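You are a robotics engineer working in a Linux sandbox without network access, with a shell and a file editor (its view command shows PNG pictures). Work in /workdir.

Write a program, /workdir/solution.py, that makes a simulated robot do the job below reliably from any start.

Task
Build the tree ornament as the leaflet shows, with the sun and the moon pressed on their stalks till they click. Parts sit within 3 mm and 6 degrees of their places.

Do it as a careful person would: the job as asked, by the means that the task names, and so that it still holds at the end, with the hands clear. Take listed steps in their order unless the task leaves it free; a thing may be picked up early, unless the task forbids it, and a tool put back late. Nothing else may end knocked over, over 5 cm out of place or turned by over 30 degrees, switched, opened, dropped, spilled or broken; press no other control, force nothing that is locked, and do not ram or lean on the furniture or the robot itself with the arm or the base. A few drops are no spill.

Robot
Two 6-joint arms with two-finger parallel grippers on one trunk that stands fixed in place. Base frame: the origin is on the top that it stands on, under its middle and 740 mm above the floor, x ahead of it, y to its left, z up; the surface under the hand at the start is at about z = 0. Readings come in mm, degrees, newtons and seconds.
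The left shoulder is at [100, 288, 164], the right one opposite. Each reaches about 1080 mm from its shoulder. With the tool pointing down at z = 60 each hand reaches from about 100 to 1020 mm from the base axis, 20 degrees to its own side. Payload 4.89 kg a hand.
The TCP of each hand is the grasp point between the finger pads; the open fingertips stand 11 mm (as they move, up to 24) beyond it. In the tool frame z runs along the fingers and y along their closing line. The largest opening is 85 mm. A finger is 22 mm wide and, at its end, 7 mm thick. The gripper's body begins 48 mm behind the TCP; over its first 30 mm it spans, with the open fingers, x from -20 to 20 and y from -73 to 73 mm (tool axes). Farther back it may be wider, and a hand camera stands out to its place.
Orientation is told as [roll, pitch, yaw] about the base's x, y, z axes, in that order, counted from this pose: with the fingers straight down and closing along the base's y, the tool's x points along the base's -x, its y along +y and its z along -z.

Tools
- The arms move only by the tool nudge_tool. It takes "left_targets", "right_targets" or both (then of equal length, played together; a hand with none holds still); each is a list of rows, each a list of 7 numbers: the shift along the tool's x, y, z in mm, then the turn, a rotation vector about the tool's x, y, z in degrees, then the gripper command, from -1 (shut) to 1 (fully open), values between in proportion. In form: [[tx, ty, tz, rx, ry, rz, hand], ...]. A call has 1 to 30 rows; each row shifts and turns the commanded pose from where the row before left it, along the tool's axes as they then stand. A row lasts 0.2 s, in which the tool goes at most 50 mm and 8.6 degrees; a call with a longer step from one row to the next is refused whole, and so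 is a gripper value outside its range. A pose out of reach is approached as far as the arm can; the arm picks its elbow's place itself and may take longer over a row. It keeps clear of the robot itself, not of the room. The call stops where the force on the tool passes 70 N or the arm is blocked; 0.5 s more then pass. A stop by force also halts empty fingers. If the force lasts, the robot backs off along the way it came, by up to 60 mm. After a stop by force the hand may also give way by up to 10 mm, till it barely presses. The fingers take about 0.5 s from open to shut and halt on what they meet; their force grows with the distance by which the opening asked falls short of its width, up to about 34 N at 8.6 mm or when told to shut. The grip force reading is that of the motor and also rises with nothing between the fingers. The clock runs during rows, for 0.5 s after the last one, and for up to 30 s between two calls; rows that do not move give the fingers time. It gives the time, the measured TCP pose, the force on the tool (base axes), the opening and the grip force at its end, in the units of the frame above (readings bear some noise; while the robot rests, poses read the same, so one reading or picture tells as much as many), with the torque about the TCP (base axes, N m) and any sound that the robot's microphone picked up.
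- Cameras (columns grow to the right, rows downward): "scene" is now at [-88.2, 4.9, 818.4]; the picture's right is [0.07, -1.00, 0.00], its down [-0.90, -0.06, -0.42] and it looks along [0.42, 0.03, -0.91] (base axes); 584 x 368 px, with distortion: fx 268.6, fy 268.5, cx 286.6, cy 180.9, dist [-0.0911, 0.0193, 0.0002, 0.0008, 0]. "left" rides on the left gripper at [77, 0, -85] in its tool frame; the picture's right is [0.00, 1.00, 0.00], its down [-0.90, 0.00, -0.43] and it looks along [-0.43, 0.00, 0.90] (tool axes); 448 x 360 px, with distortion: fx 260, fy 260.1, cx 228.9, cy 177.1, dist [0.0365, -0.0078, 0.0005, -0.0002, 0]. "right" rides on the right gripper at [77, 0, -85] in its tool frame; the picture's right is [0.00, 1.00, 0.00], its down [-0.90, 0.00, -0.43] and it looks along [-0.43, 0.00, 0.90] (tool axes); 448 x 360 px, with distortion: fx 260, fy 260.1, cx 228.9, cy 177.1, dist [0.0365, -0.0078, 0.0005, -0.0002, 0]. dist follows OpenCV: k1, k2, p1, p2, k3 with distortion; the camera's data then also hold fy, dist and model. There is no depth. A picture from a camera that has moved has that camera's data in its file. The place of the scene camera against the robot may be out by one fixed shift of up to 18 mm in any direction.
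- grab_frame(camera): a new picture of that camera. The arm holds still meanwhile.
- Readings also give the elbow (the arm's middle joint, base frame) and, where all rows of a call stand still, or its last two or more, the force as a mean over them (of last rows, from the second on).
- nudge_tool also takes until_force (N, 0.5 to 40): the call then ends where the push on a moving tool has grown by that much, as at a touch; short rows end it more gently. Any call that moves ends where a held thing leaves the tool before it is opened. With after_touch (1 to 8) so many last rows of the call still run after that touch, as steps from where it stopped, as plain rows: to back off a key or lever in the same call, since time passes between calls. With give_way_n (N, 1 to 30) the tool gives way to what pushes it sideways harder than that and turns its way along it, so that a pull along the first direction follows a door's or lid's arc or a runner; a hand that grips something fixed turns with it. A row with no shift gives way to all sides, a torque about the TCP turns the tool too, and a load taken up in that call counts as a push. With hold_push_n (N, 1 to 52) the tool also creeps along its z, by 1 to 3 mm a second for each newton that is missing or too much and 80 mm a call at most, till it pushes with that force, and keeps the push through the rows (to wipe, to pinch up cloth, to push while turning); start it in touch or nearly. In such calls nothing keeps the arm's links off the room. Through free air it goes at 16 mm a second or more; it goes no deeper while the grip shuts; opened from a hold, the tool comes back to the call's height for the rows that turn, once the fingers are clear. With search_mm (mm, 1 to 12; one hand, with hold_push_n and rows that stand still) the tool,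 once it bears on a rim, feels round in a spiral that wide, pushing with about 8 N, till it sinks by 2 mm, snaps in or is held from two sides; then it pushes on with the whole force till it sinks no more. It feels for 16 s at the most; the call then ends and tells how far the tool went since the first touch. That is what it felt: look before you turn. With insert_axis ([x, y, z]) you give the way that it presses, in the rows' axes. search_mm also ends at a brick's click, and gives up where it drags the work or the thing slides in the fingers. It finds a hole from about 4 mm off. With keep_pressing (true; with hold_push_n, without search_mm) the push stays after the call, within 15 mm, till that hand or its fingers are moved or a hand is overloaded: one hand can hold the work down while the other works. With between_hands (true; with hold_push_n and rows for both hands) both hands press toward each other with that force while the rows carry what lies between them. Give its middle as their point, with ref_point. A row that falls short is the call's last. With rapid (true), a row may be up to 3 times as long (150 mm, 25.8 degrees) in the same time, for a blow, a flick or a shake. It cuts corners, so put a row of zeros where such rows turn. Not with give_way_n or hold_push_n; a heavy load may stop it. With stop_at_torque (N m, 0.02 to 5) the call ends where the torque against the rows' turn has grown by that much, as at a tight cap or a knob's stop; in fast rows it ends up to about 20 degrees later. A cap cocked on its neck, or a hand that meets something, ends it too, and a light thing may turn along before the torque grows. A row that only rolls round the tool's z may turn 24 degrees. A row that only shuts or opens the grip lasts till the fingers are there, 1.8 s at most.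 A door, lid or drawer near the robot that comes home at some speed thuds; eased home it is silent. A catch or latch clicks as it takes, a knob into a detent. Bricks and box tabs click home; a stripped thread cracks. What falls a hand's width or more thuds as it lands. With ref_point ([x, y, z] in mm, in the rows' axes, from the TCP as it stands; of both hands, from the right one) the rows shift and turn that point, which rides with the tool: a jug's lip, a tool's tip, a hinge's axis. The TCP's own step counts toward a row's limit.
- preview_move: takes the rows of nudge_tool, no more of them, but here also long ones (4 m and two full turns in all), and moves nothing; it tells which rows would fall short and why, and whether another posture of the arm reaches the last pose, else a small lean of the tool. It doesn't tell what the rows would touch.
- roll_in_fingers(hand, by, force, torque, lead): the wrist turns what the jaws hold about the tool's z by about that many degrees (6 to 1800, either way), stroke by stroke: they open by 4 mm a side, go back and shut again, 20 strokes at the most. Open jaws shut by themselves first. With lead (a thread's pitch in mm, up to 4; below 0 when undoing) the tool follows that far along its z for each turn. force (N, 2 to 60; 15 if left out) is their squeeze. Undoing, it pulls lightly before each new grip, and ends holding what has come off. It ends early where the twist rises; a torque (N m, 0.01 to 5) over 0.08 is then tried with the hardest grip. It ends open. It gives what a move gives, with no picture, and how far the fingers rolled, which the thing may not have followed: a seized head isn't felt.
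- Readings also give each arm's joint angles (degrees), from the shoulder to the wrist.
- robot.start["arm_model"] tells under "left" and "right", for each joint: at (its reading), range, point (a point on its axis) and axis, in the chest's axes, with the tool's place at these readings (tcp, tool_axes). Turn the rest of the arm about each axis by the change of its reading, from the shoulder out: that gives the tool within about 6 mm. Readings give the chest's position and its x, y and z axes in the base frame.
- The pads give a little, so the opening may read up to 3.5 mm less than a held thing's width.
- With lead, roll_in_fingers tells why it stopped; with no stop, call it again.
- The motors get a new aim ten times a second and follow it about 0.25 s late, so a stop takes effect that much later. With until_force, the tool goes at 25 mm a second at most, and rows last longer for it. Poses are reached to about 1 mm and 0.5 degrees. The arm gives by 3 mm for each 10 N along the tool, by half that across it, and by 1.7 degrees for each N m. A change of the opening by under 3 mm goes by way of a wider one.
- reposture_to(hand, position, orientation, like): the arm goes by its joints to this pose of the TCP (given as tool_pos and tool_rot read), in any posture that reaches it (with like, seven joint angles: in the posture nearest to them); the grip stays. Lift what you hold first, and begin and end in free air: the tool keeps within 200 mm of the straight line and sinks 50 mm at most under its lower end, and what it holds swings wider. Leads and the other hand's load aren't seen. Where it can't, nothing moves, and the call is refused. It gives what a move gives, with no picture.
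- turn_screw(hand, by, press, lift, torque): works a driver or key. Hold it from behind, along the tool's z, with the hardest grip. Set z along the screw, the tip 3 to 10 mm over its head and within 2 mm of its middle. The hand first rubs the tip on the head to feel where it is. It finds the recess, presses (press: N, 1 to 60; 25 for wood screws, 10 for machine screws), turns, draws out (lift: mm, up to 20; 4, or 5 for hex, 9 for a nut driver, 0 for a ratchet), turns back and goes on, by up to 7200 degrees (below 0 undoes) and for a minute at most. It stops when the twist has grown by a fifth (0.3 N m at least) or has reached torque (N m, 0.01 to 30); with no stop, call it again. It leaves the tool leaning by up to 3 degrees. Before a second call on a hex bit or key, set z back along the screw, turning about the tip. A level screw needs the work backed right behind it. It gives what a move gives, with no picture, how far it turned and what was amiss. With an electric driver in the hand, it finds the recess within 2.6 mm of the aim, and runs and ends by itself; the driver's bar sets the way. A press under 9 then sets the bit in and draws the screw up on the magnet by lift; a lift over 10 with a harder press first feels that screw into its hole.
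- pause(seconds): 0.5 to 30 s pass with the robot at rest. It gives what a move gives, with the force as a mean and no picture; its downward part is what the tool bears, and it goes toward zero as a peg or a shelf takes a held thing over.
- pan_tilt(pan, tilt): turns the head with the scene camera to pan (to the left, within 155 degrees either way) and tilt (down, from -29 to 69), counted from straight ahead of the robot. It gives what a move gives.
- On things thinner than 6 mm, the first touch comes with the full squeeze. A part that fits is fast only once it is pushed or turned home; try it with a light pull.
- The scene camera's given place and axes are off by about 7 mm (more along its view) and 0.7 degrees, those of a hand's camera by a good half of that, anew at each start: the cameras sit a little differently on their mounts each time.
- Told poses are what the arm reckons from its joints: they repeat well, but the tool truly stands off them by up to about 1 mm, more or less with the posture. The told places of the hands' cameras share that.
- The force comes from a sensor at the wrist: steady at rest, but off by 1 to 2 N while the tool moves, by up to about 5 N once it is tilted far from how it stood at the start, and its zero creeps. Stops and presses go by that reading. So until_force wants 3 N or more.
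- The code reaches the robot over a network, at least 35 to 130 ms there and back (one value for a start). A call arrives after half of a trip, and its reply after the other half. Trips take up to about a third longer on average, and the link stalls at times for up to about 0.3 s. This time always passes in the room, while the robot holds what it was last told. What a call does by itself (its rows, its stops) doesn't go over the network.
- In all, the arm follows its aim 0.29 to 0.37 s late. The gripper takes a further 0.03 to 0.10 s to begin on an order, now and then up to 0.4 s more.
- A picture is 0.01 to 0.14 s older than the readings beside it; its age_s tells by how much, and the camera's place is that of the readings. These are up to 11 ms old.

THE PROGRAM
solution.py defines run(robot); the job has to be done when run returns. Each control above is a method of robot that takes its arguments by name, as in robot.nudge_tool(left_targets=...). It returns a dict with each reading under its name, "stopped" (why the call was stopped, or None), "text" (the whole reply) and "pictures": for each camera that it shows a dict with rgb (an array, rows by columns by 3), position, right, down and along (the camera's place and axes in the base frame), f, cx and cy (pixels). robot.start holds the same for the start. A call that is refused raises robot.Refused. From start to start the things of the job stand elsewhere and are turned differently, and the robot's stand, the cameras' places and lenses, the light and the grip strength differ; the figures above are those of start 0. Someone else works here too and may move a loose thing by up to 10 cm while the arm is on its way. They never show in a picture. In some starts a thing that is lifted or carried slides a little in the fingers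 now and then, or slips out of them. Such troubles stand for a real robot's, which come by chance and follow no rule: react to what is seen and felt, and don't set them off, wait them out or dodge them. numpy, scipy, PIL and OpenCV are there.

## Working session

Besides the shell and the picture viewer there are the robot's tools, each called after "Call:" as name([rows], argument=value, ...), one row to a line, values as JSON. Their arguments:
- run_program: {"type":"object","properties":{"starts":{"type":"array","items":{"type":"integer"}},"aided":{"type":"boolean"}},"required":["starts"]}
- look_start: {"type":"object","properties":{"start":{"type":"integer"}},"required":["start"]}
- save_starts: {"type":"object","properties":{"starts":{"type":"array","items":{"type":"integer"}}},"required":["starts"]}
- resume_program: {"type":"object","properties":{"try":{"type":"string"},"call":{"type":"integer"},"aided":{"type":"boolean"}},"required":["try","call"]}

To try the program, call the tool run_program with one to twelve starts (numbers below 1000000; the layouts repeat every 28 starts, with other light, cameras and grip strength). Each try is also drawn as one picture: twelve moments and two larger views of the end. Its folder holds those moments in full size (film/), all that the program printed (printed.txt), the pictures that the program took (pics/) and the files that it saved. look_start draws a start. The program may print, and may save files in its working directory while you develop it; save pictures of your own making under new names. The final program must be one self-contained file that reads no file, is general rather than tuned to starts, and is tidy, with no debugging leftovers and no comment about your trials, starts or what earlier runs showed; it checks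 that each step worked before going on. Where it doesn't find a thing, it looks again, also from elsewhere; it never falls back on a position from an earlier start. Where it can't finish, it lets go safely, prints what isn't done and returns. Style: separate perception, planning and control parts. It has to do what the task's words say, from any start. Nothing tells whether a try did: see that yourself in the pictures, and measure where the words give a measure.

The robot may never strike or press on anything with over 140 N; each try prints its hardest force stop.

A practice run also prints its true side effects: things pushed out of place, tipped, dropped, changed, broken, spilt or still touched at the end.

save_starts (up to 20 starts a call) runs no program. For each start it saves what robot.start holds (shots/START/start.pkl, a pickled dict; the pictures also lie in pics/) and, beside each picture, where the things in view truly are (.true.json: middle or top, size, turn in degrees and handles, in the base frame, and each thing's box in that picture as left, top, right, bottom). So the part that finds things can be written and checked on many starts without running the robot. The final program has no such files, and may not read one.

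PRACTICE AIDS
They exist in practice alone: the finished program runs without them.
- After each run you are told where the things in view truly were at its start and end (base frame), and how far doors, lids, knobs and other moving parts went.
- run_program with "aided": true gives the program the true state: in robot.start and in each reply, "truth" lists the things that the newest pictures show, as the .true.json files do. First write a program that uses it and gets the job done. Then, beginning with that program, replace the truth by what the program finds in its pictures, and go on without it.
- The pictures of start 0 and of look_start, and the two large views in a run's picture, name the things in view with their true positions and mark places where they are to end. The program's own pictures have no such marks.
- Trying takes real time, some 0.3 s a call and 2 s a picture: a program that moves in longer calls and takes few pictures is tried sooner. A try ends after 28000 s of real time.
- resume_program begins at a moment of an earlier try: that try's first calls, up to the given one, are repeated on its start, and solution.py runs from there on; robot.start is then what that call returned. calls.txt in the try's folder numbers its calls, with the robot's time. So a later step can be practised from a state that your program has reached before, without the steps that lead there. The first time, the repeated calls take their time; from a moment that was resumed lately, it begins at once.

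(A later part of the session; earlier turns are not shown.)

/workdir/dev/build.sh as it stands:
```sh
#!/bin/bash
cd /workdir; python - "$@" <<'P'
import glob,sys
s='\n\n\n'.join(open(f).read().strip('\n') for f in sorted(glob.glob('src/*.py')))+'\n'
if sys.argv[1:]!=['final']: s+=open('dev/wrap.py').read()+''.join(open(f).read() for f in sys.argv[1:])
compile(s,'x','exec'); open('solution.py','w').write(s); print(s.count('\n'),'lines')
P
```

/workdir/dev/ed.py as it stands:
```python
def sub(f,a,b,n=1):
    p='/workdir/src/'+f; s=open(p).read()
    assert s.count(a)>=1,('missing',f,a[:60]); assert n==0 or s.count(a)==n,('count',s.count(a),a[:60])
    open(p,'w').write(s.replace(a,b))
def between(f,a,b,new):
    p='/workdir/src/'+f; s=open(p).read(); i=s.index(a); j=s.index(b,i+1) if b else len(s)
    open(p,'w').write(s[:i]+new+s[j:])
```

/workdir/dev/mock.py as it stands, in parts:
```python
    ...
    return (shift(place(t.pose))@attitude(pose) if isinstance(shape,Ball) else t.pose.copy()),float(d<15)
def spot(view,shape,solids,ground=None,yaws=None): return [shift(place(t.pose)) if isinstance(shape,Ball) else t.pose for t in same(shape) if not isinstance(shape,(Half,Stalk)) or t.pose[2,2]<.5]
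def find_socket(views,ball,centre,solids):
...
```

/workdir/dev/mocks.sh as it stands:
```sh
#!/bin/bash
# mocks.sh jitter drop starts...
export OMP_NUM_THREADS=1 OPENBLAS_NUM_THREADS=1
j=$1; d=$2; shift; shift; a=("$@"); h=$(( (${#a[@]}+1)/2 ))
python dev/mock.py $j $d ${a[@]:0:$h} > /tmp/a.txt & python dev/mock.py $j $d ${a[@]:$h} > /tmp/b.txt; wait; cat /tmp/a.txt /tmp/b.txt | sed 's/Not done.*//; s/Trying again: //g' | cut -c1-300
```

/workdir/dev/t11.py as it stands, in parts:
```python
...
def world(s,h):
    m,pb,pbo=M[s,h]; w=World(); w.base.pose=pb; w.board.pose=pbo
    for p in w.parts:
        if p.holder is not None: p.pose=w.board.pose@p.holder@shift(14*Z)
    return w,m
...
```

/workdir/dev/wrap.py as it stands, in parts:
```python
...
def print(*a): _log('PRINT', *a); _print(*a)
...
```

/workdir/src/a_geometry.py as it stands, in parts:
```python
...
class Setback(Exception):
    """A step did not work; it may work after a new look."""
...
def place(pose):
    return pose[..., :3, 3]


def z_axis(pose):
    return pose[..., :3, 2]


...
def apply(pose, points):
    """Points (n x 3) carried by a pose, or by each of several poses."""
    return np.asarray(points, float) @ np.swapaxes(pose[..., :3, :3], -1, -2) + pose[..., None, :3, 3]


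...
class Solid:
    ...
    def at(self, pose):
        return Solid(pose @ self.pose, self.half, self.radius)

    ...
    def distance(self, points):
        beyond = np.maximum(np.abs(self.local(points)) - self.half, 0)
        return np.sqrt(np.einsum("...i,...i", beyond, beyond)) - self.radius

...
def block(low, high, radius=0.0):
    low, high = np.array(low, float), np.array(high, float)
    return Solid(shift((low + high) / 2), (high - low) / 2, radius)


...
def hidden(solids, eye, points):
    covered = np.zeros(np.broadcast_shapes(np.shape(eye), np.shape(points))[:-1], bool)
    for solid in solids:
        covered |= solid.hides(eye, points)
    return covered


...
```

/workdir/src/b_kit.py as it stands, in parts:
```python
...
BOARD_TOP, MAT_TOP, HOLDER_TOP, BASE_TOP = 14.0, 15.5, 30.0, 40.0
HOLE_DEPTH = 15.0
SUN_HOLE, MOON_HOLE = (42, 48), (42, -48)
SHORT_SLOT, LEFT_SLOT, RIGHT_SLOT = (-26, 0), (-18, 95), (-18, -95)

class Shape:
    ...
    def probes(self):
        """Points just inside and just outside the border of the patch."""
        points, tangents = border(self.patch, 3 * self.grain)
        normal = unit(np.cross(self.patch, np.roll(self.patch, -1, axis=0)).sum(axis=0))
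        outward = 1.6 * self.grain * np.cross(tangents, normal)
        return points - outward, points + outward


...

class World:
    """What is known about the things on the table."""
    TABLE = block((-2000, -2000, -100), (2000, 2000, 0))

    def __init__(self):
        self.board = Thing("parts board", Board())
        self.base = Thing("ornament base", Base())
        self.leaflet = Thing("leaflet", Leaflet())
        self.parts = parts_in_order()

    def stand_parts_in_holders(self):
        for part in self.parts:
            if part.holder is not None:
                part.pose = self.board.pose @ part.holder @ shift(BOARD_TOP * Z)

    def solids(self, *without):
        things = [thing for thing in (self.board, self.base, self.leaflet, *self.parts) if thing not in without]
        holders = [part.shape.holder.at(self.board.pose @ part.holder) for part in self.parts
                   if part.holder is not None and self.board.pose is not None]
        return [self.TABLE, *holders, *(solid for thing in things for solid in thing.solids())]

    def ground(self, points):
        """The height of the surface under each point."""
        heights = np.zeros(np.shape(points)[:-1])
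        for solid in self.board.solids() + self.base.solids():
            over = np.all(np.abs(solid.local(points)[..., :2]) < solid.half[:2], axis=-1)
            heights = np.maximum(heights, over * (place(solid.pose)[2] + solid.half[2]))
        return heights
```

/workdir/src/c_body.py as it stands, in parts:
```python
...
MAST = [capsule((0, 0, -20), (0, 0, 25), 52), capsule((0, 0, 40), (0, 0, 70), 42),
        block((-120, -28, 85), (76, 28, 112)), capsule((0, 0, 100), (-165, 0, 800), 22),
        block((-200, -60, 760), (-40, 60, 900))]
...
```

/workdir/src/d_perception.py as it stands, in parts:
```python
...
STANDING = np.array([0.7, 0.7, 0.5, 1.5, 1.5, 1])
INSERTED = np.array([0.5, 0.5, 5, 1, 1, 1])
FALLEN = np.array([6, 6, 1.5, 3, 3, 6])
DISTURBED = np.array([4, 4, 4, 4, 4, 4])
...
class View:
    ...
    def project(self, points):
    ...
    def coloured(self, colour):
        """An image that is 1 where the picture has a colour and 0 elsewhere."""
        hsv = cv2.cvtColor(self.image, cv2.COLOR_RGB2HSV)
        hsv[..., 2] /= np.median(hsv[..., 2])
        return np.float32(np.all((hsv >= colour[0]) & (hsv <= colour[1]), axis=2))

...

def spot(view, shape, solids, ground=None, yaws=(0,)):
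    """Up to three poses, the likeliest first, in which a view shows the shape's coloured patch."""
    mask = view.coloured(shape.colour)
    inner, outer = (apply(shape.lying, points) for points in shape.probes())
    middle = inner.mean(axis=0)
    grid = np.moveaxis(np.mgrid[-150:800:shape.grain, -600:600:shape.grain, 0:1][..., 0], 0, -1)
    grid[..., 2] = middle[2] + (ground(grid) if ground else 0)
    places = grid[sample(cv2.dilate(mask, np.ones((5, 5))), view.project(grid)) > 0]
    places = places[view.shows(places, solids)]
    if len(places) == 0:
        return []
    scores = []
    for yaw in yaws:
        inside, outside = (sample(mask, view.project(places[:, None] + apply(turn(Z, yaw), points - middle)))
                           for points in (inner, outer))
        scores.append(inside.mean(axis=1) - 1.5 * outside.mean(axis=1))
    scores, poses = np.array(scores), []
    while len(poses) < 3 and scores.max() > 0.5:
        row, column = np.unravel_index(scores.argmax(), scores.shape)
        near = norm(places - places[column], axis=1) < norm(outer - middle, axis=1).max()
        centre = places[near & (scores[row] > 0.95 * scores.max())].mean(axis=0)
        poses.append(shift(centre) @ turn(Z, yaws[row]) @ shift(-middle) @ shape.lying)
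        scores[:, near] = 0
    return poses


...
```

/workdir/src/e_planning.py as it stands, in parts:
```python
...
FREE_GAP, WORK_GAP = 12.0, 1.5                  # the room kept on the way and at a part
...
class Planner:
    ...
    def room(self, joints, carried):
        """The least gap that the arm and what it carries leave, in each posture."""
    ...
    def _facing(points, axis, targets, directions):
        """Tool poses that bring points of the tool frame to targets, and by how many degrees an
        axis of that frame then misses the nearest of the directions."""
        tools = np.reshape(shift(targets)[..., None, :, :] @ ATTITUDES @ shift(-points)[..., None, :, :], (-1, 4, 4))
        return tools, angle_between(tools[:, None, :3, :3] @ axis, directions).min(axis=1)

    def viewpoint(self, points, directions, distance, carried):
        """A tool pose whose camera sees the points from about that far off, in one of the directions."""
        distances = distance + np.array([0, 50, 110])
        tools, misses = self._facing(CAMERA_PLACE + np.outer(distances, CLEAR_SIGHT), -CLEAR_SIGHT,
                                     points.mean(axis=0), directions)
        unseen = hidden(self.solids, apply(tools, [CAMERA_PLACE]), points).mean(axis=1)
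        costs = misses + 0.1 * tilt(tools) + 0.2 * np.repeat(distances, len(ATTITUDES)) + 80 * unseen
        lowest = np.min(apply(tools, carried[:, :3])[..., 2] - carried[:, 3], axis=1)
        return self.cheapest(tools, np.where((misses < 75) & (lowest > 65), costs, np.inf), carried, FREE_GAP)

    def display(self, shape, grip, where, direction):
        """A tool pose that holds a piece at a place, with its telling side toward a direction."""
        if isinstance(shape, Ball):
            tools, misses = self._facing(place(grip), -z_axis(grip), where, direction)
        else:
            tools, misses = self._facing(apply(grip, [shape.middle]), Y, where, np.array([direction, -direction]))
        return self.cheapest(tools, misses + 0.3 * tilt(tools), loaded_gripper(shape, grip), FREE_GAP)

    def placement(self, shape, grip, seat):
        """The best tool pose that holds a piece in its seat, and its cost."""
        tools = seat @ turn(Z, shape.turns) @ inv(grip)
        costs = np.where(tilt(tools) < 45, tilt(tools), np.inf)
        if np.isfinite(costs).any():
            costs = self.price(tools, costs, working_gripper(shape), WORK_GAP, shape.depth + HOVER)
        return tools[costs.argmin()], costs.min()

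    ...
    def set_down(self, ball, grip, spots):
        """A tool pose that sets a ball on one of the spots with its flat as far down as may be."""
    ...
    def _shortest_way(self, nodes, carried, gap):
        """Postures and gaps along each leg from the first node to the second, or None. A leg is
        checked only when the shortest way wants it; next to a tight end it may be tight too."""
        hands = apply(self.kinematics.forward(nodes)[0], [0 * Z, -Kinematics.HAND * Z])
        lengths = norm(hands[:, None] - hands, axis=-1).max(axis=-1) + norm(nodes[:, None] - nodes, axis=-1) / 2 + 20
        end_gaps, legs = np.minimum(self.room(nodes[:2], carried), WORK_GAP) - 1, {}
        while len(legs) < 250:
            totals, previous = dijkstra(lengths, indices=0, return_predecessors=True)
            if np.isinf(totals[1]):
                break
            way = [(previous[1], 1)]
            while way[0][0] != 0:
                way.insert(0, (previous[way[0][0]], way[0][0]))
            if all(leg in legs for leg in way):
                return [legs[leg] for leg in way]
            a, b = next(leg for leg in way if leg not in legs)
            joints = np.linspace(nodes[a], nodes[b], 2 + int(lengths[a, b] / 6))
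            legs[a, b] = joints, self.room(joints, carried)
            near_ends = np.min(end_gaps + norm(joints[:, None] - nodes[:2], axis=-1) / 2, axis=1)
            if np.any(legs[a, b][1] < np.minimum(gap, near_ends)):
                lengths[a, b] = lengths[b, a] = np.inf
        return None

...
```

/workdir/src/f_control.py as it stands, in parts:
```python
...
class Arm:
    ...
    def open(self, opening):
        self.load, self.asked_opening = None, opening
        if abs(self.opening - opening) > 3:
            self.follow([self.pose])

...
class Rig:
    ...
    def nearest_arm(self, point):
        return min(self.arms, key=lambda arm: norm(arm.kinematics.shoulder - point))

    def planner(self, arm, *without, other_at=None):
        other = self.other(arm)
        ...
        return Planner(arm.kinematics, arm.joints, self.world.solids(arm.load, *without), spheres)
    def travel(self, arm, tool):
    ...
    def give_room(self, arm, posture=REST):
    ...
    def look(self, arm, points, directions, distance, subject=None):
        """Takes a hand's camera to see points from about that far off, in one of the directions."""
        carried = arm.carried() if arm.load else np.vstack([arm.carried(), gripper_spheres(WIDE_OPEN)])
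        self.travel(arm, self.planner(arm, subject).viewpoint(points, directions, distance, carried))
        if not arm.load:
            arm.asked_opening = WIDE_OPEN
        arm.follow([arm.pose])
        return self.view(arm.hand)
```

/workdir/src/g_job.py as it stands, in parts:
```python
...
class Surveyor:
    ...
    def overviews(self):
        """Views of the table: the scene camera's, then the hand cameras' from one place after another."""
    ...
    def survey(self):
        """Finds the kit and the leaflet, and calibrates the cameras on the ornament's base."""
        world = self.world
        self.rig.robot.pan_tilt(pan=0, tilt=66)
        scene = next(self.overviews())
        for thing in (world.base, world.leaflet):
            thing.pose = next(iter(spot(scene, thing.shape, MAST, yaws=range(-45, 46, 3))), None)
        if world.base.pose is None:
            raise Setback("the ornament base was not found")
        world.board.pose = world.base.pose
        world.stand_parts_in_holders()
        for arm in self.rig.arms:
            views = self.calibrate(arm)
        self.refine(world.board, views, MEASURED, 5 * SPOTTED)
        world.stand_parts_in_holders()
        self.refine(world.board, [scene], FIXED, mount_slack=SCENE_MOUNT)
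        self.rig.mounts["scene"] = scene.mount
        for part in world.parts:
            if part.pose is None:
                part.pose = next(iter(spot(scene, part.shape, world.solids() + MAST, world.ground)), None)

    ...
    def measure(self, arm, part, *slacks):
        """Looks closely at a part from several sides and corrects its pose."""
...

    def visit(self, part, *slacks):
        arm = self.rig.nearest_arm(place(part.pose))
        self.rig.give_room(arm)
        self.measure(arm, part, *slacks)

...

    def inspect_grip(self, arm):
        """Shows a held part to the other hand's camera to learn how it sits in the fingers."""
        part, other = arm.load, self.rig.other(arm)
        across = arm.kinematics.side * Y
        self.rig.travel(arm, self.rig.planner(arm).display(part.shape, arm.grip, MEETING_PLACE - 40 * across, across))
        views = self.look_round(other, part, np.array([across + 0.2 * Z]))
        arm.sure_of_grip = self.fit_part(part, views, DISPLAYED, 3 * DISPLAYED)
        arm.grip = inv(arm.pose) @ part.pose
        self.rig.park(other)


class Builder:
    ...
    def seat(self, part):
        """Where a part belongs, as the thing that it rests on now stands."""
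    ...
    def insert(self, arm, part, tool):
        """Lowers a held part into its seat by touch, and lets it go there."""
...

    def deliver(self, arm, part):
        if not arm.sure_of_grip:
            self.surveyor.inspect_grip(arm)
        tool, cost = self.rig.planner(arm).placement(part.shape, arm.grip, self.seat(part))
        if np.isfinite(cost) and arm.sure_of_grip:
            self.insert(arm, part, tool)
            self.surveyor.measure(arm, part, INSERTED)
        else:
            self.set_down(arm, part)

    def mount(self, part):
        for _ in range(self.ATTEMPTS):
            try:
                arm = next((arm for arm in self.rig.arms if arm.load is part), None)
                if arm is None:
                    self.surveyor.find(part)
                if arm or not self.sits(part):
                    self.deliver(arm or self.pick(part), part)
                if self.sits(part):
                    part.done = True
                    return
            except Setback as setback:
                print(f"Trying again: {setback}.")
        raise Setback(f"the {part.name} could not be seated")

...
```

```bash
cd /workdir && cat > /tmp/e.py <<'E'
exec(open('/workdir/dev/ed.py').read())
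sub('b_kit.py','''    TABLE = block((-2000, -2000, -100), (2000, 2000, 0))
''','''    TABLE = block((-2000, -2000, -100), (2000, 2000, 0))
    # In the board's frame: where parts can lie, the wall, and the corner where other things are kept.
    WORK_AREA = block((-420, -530, -50), (410, 580, 150))
    OUT_OF_BOUNDS = [block((415, -2000, 0), (1000, 2000, 2000)), block((200, 320, 0), (415, 1000, 110))]
''')
between('b_kit.py','        holders = [part.shape.holder','    def ground','''        fixtures = [part.shape.holder.at(part.holder) for part in self.parts if part.holder is not None]
        solids = [self.TABLE, *(solid for thing in things for solid in thing.solids())]
        if self.board.pose is not None:
            solids += [solid.at(self.board.pose) for solid in fixtures + self.OUT_OF_BOUNDS]
        return solids

    def surface(self, spacing):
        """A grid of points on the surfaces where a part can lie."""
        grid = table_grid(spacing)
        grid[:, 2] = self.ground(grid)
        inside = self.WORK_AREA.at(self.board.pose).distance(grid) == 0
        return grid[inside & (norm(grid, axis=1) > MAST_FOOT)]

''')
sub('b_kit.py','''class World:''','''def table_grid(spacing):
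    return np.mgrid[-150:800:spacing, -650:650:spacing, 0:1].reshape(3, -1).T


class World:''')
sub('b_kit.py','''HOLE_DEPTH = 15.0
''','''HOLE_DEPTH = 15.0
MAST_FOOT = 85.0        # no part lies this near the robot's middle
''')
between('d_perception.py','def spot(','    places = places[view.shows','''def spot(view, shape, solids, surface=table_grid, yaws=(0,)):
    """Up to three poses, the likeliest first, in which a view shows the shape's coloured patch."""
    mask = view.coloured(shape.colour)
    inner, outer = (apply(shape.lying, points) for points in shape.probes())
    middle = inner.mean(axis=0)
    places = surface(shape.grain) + middle * Z
    columns, rows = np.clip(view.project(places), 0, view.size - 1).astype(int).T
    places = places[cv2.dilate(mask, np.ones((5, 5)))[rows, columns] > 0]
''')
sub('e_planning.py','def viewpoint(self, points, directions, distance, carried):','def viewpoint(self, points, directions, distance, carried, screens):')
sub('e_planning.py','unseen = hidden(self.solids,','unseen = hidden(screens,')
sub('e_planning.py','self._facing(place(grip), -z_axis(grip), where, direction)','self._facing(place(grip), Z, where, direction)')
sub('e_planning.py','end_gaps, legs = np.minimum(self.room(nodes[:2], carried), WORK_GAP) - 1, {}','end_gaps, legs = np.clip(self.room(nodes[:2], carried), (-np.inf, 0), WORK_GAP) - 1, {}')
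sub('f_control.py','self.travel(arm, self.planner(arm, subject).viewpoint(points, directions, distance, carried))','''screens = self.world.solids(subject, arm.load) + MAST
        self.travel(arm, self.planner(arm).viewpoint(points, directions, distance, carried, screens))''')
sub('g_job.py','world.solids() + MAST, world.ground)','world.solids() + MAST, world.surface)')
between('g_job.py','    def visit(','    def inspect_grip','''    def sightings(self, view, part):
        """Poses in which a view seems to show a part lying loose."""
        yaws = (0,) if isinstance(part.shape, Ball) else range(0, 360, 5)
        return spot(view, part.shape, self.world.solids(part) + MAST, self.world.surface, yaws)

    def visit(self, part):
        """Measures a part with the nearer hand: first from above if it lies loose, since it may have moved."""
        arm = self.rig.nearest_arm(place(part.pose))
        self.rig.give_room(arm)
        if not isinstance(part.shape, Ball) and z_axis(part.pose) @ Z > 0.7:
            return self.measure(arm, part, STANDING, DISTURBED)
        view = self.rig.look(arm, apply(part.pose, [part.shape.middle]), Z, 230, part)
        for part.pose in self.sightings(view, part)[:1]:
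            return self.measure(arm, part, FALLEN)
        raise Setback(f"the {part.name} is not where it was expected")

    def find(self, part):
        """Measures a part where it was last seen, or else searches the table for it."""
        if part.pose is not None:
            with suppress(Setback):
                return self.visit(part)
        for view in self.overviews():
            for part.pose in self.sightings(view, part):
                with suppress(Setback):
                    return self.visit(part)
        part.pose = None
        raise Setback(f"the {part.name} was not found")

''')
between('g_job.py','    def deliver(','    def mount(','''    def deliver(self, arm, part):
        tool, cost = self.rig.planner(arm).placement(part.shape, arm.grip, self.seat(part))
        if np.isfinite(cost) and not arm.sure_of_grip:
            self.surveyor.inspect_grip(arm)
            tool, cost = self.rig.planner(arm).placement(part.shape, arm.grip, self.seat(part))
        if np.isfinite(cost) and arm.sure_of_grip:
            self.insert(arm, part, tool)
            self.surveyor.measure(arm, part, INSERTED)
        else:
            self.set_down(arm, part)

''')
E
python /tmp/e.py && sed -i 's/def spot(view,shape,solids,ground=None/def spot(view,shape,solids,surface=None/' dev/mock.py && nproc && dev/mocks.sh 0 - $(seq 0 27)
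```

```text
2
0 sim 430 cpu 13 pics 63 ss:l12>12 sw:l10>10
1 sim 427 cpu 14 pics 63
2 sim 458 cpu 14 pics 67 ss:l0>60
3 sim 442 cpu 12 pics 62 ss:l12>12 mm:r9>9 sw:l10>10
4 sim 432 cpu 11 pics 63 ss:l12>12 sw:l10>10
5 sim 439 cpu 12 pics 63 ss:l12>12 mm:l16>16 sw:l10>10
6 sim 438 cpu 13 pics 62
7 sim 483 cpu 26 pics 66 mm:r45>60 tr:r10>10
8 sim 436 cpu 13 pics 62 mm:r8>8 ss:l20>20
9 sim 427 cpu 12 pics 62 ss:l12>12 sw:l10>10
10 sim 463 cpu 15 pics 66 mm:r54>48
11 sim 431 cpu 12 pics 63 mm:r9>9
12 sim 430 cpu 12 pics 63 ss:l20>20
13 sim 432 cpu 13 pics 63
14 sim 431 cpu 13 pics 63 ss:l12>12 sw:l10>10
15 sim 437 cpu 13 pics 63 ss:l12>12 mm:r9>9 ss:r8>8 sw:l10>10
16 sim 450 cpu 13 pics 63 ls:r24>24 tr:r10>10
17 sim 426 cpu 13 pics 62 ss:l12>12 sw:l10>10
18 sim 424 cpu 11 pics 63 mm:l9>9
19 sim 460 cpu 16 pics 66 ss:l12>12 mm:l20>20 ss:r8>8 sw:l10>10
20 sim 455 cpu 17 pics 66 ss:l12>12 mm:r9>9 ss:l9>9 sw:l10>10
21 sim 541 cpu 14 pics 71 ls:r24>24 mm:l8>8 ss:r20>60 ss:r9>60 tr:r10>10
22 sim 432 cpu 12 pics 63 ls:r24>24 mm:l9>9 tr:r10>10
23 sim 552 cpu 17 pics 74 mm:r54>48 mm:l27>36 ss:l36>60
24 sim 437 cpu 13 pics 63 mm:r9>9 ss:r9>9
25 sim 449 cpu 14 pics 63 ls:r24>24 mm:r16>16 tr:r10>10
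26 sim 440 cpu 12 pics 63 ss:l12>12 mm:l8>8 sw:l10>10
27 sim 443 cpu 13 pics 63 mm:l8>8 ss:l9>9
```

```bash
cd /workdir && cat > dev/sum.py <<'E'
import sys,glob,re,numpy as np
np.set_printoptions(precision=1,suppress=True)
num=lambda s:np.array([float(x) for x in s.split()])
for d in sorted(sum((glob.glob(f'/workdir/runs/{a}*') for a in sys.argv[1:]),[]),key=lambda d:(d.split('_')[0],int(d.split('start')[-1].split('_')[0]))):
    L=open(d+'/log.txt').read().split('\n'); out=[]; last=None; fmax=0; amin=1; emax=0
    for l in L:
        k=l.split(' ')[0]
        m=re.search(r' F \[(.*?)\] op',l)
        if m:
            fmax=max(fmax,np.linalg.norm(num(m[1]))); e=re.search(r'op \S+ \S+ (.*?) \[.*ERR \[(.*?)\] ttilt (\d+)',l)
            if e:
                v=num(e[2])
                if np.linalg.norm(v)-(last[1] if last and last[0]==e[1] else 0)>2.5 and np.linalg.norm(v)<60: out.append(f'{k}:slide({e[1]} {v} {l.split()[3].split(".",1)[-1]})')
                if np.linalg.norm(v)<60: last=e[1],np.linalg.norm(v)
            if 'feel_for' in l: out.append(f'{k}:search')
            for w in ('leant','blocked','passed its limit','thud','out of reach','left the'):
                if w in l: out.append(f'{k}:{w.upper()}')
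        if 'PRINT' in l and 'is built' not in l: out.append(k+':'+l.split('PRINT ')[1].replace('Trying again: the ','')[:70])
        m=re.search(r'FIT (\S+) .* agree (\S+)',l)
        if m and float(m[2])<.58 and m[1]!='Board': out.append(f'{k}:fit({m[1]} {m[2]})')
        m=re.search(r'SEEN (.*?) \[.*ERR \[(.*?)\]',l)
        if m and (np.linalg.norm(num(m[2])[:2])>1.6 or abs(num(m[2])[2])>2.5): out.append(f'{k}:err({m[1]} {num(m[2])})')
        if 'Error' in l: out.append(l)
    print(d.split('/')[-1],' '.join(L[-2].split()),'OK' if any('is built' in l for l in L) else 'FAIL',f'F{fmax:.0f}',*out[:22])
E
dev/build.sh && python dev/sum.py 010_start6 010_start2 | cut -c1-600
```

```text
1387 lines
010_start2 308 579s CPU 21 OK F8 115:err(sun [-1.6  0.7  1.6]) 126:slide(sun [-4.1  2.9 -0.1] insert.travel) 131:search 132:sun did not go into its seat. 198:fit(TALL_WOOD 0.54) 235:slide(teal resin half [0.4 0.1 4.6] insert.travel) 258:slide(left resin half [ 0.5  0.3 13.5] rise.line) 264:search 265:left resin half did not go into its seat. 307:fit(GREEN_RESIN 0.51) 307:err(right resin half [ 0.2  0.4 -3.4])
010_start6 282 511s CPU 20 OK F3 125:err(ornament base [ 1.4 -1.   1.3]) 152:search 190:err(left wooden half [ 0.9 -1.4  0.2]) 281:err(right resin half [ 0.6 -0.2 -3.4])
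010_start20 134 236s CPU 14 FAIL F11 33:LEANT 33:BLOCKED 34:LEANT 36:PASSED ITS LIMIT 42:fit(SHORT_STALK 0.37) 48:fit(SHORT_STALK 0.15) 58:fit(SHORT_STALK 0.02) 65:fit(SHORT_STALK 0.22) 71:fit(SHORT_STALK 0.32) 75:PASSED ITS LIMIT 85:err(short stalk [ 184.  -512.5  -60.2]) 85:Trying again: no hand can get at the short stalk. 92:err(short stalk [ 184.  -512.4  -59.8]) 92:Trying again: no hand can get at the short stalk. 99:err(short stalk [ 184.2 -512.5  -59.4]) 99:Trying again: no hand can get at the short stalk. 106:err(short stalk [ 184.2 -512.8  -59.3]) 106:Trying again: no hand can get at 
010_start23 166 253s CPU 13 FAIL F3 87:fit(MOON 0.13) 98:fit(MOON 0.16) 108:fit(MOON 0.20) 117:fit(MOON 0.23) 138:fit(MOON 0.00) 138:fit(MOON 0.00) 138:moon is not where it was expected. 142:fit(MOON 0.00) 142:fit(MOON 0.00) 142:moon is not where it was expected. 146:fit(MOON 0.20) 146:fit(MOON 0.24) 146:moon is not where it was expected. 150:fit(MOON 0.00) 150:fit(MOON 0.00) 150:moon is not where it was expected. 154:fit(MOON 0.00) 154:fit(MOON 0.00) 154:moon is not where it was expected. 158:fit(MOON 0.25) 158:fit(MOON 0.35) 158:moon is not where it was expected.
```

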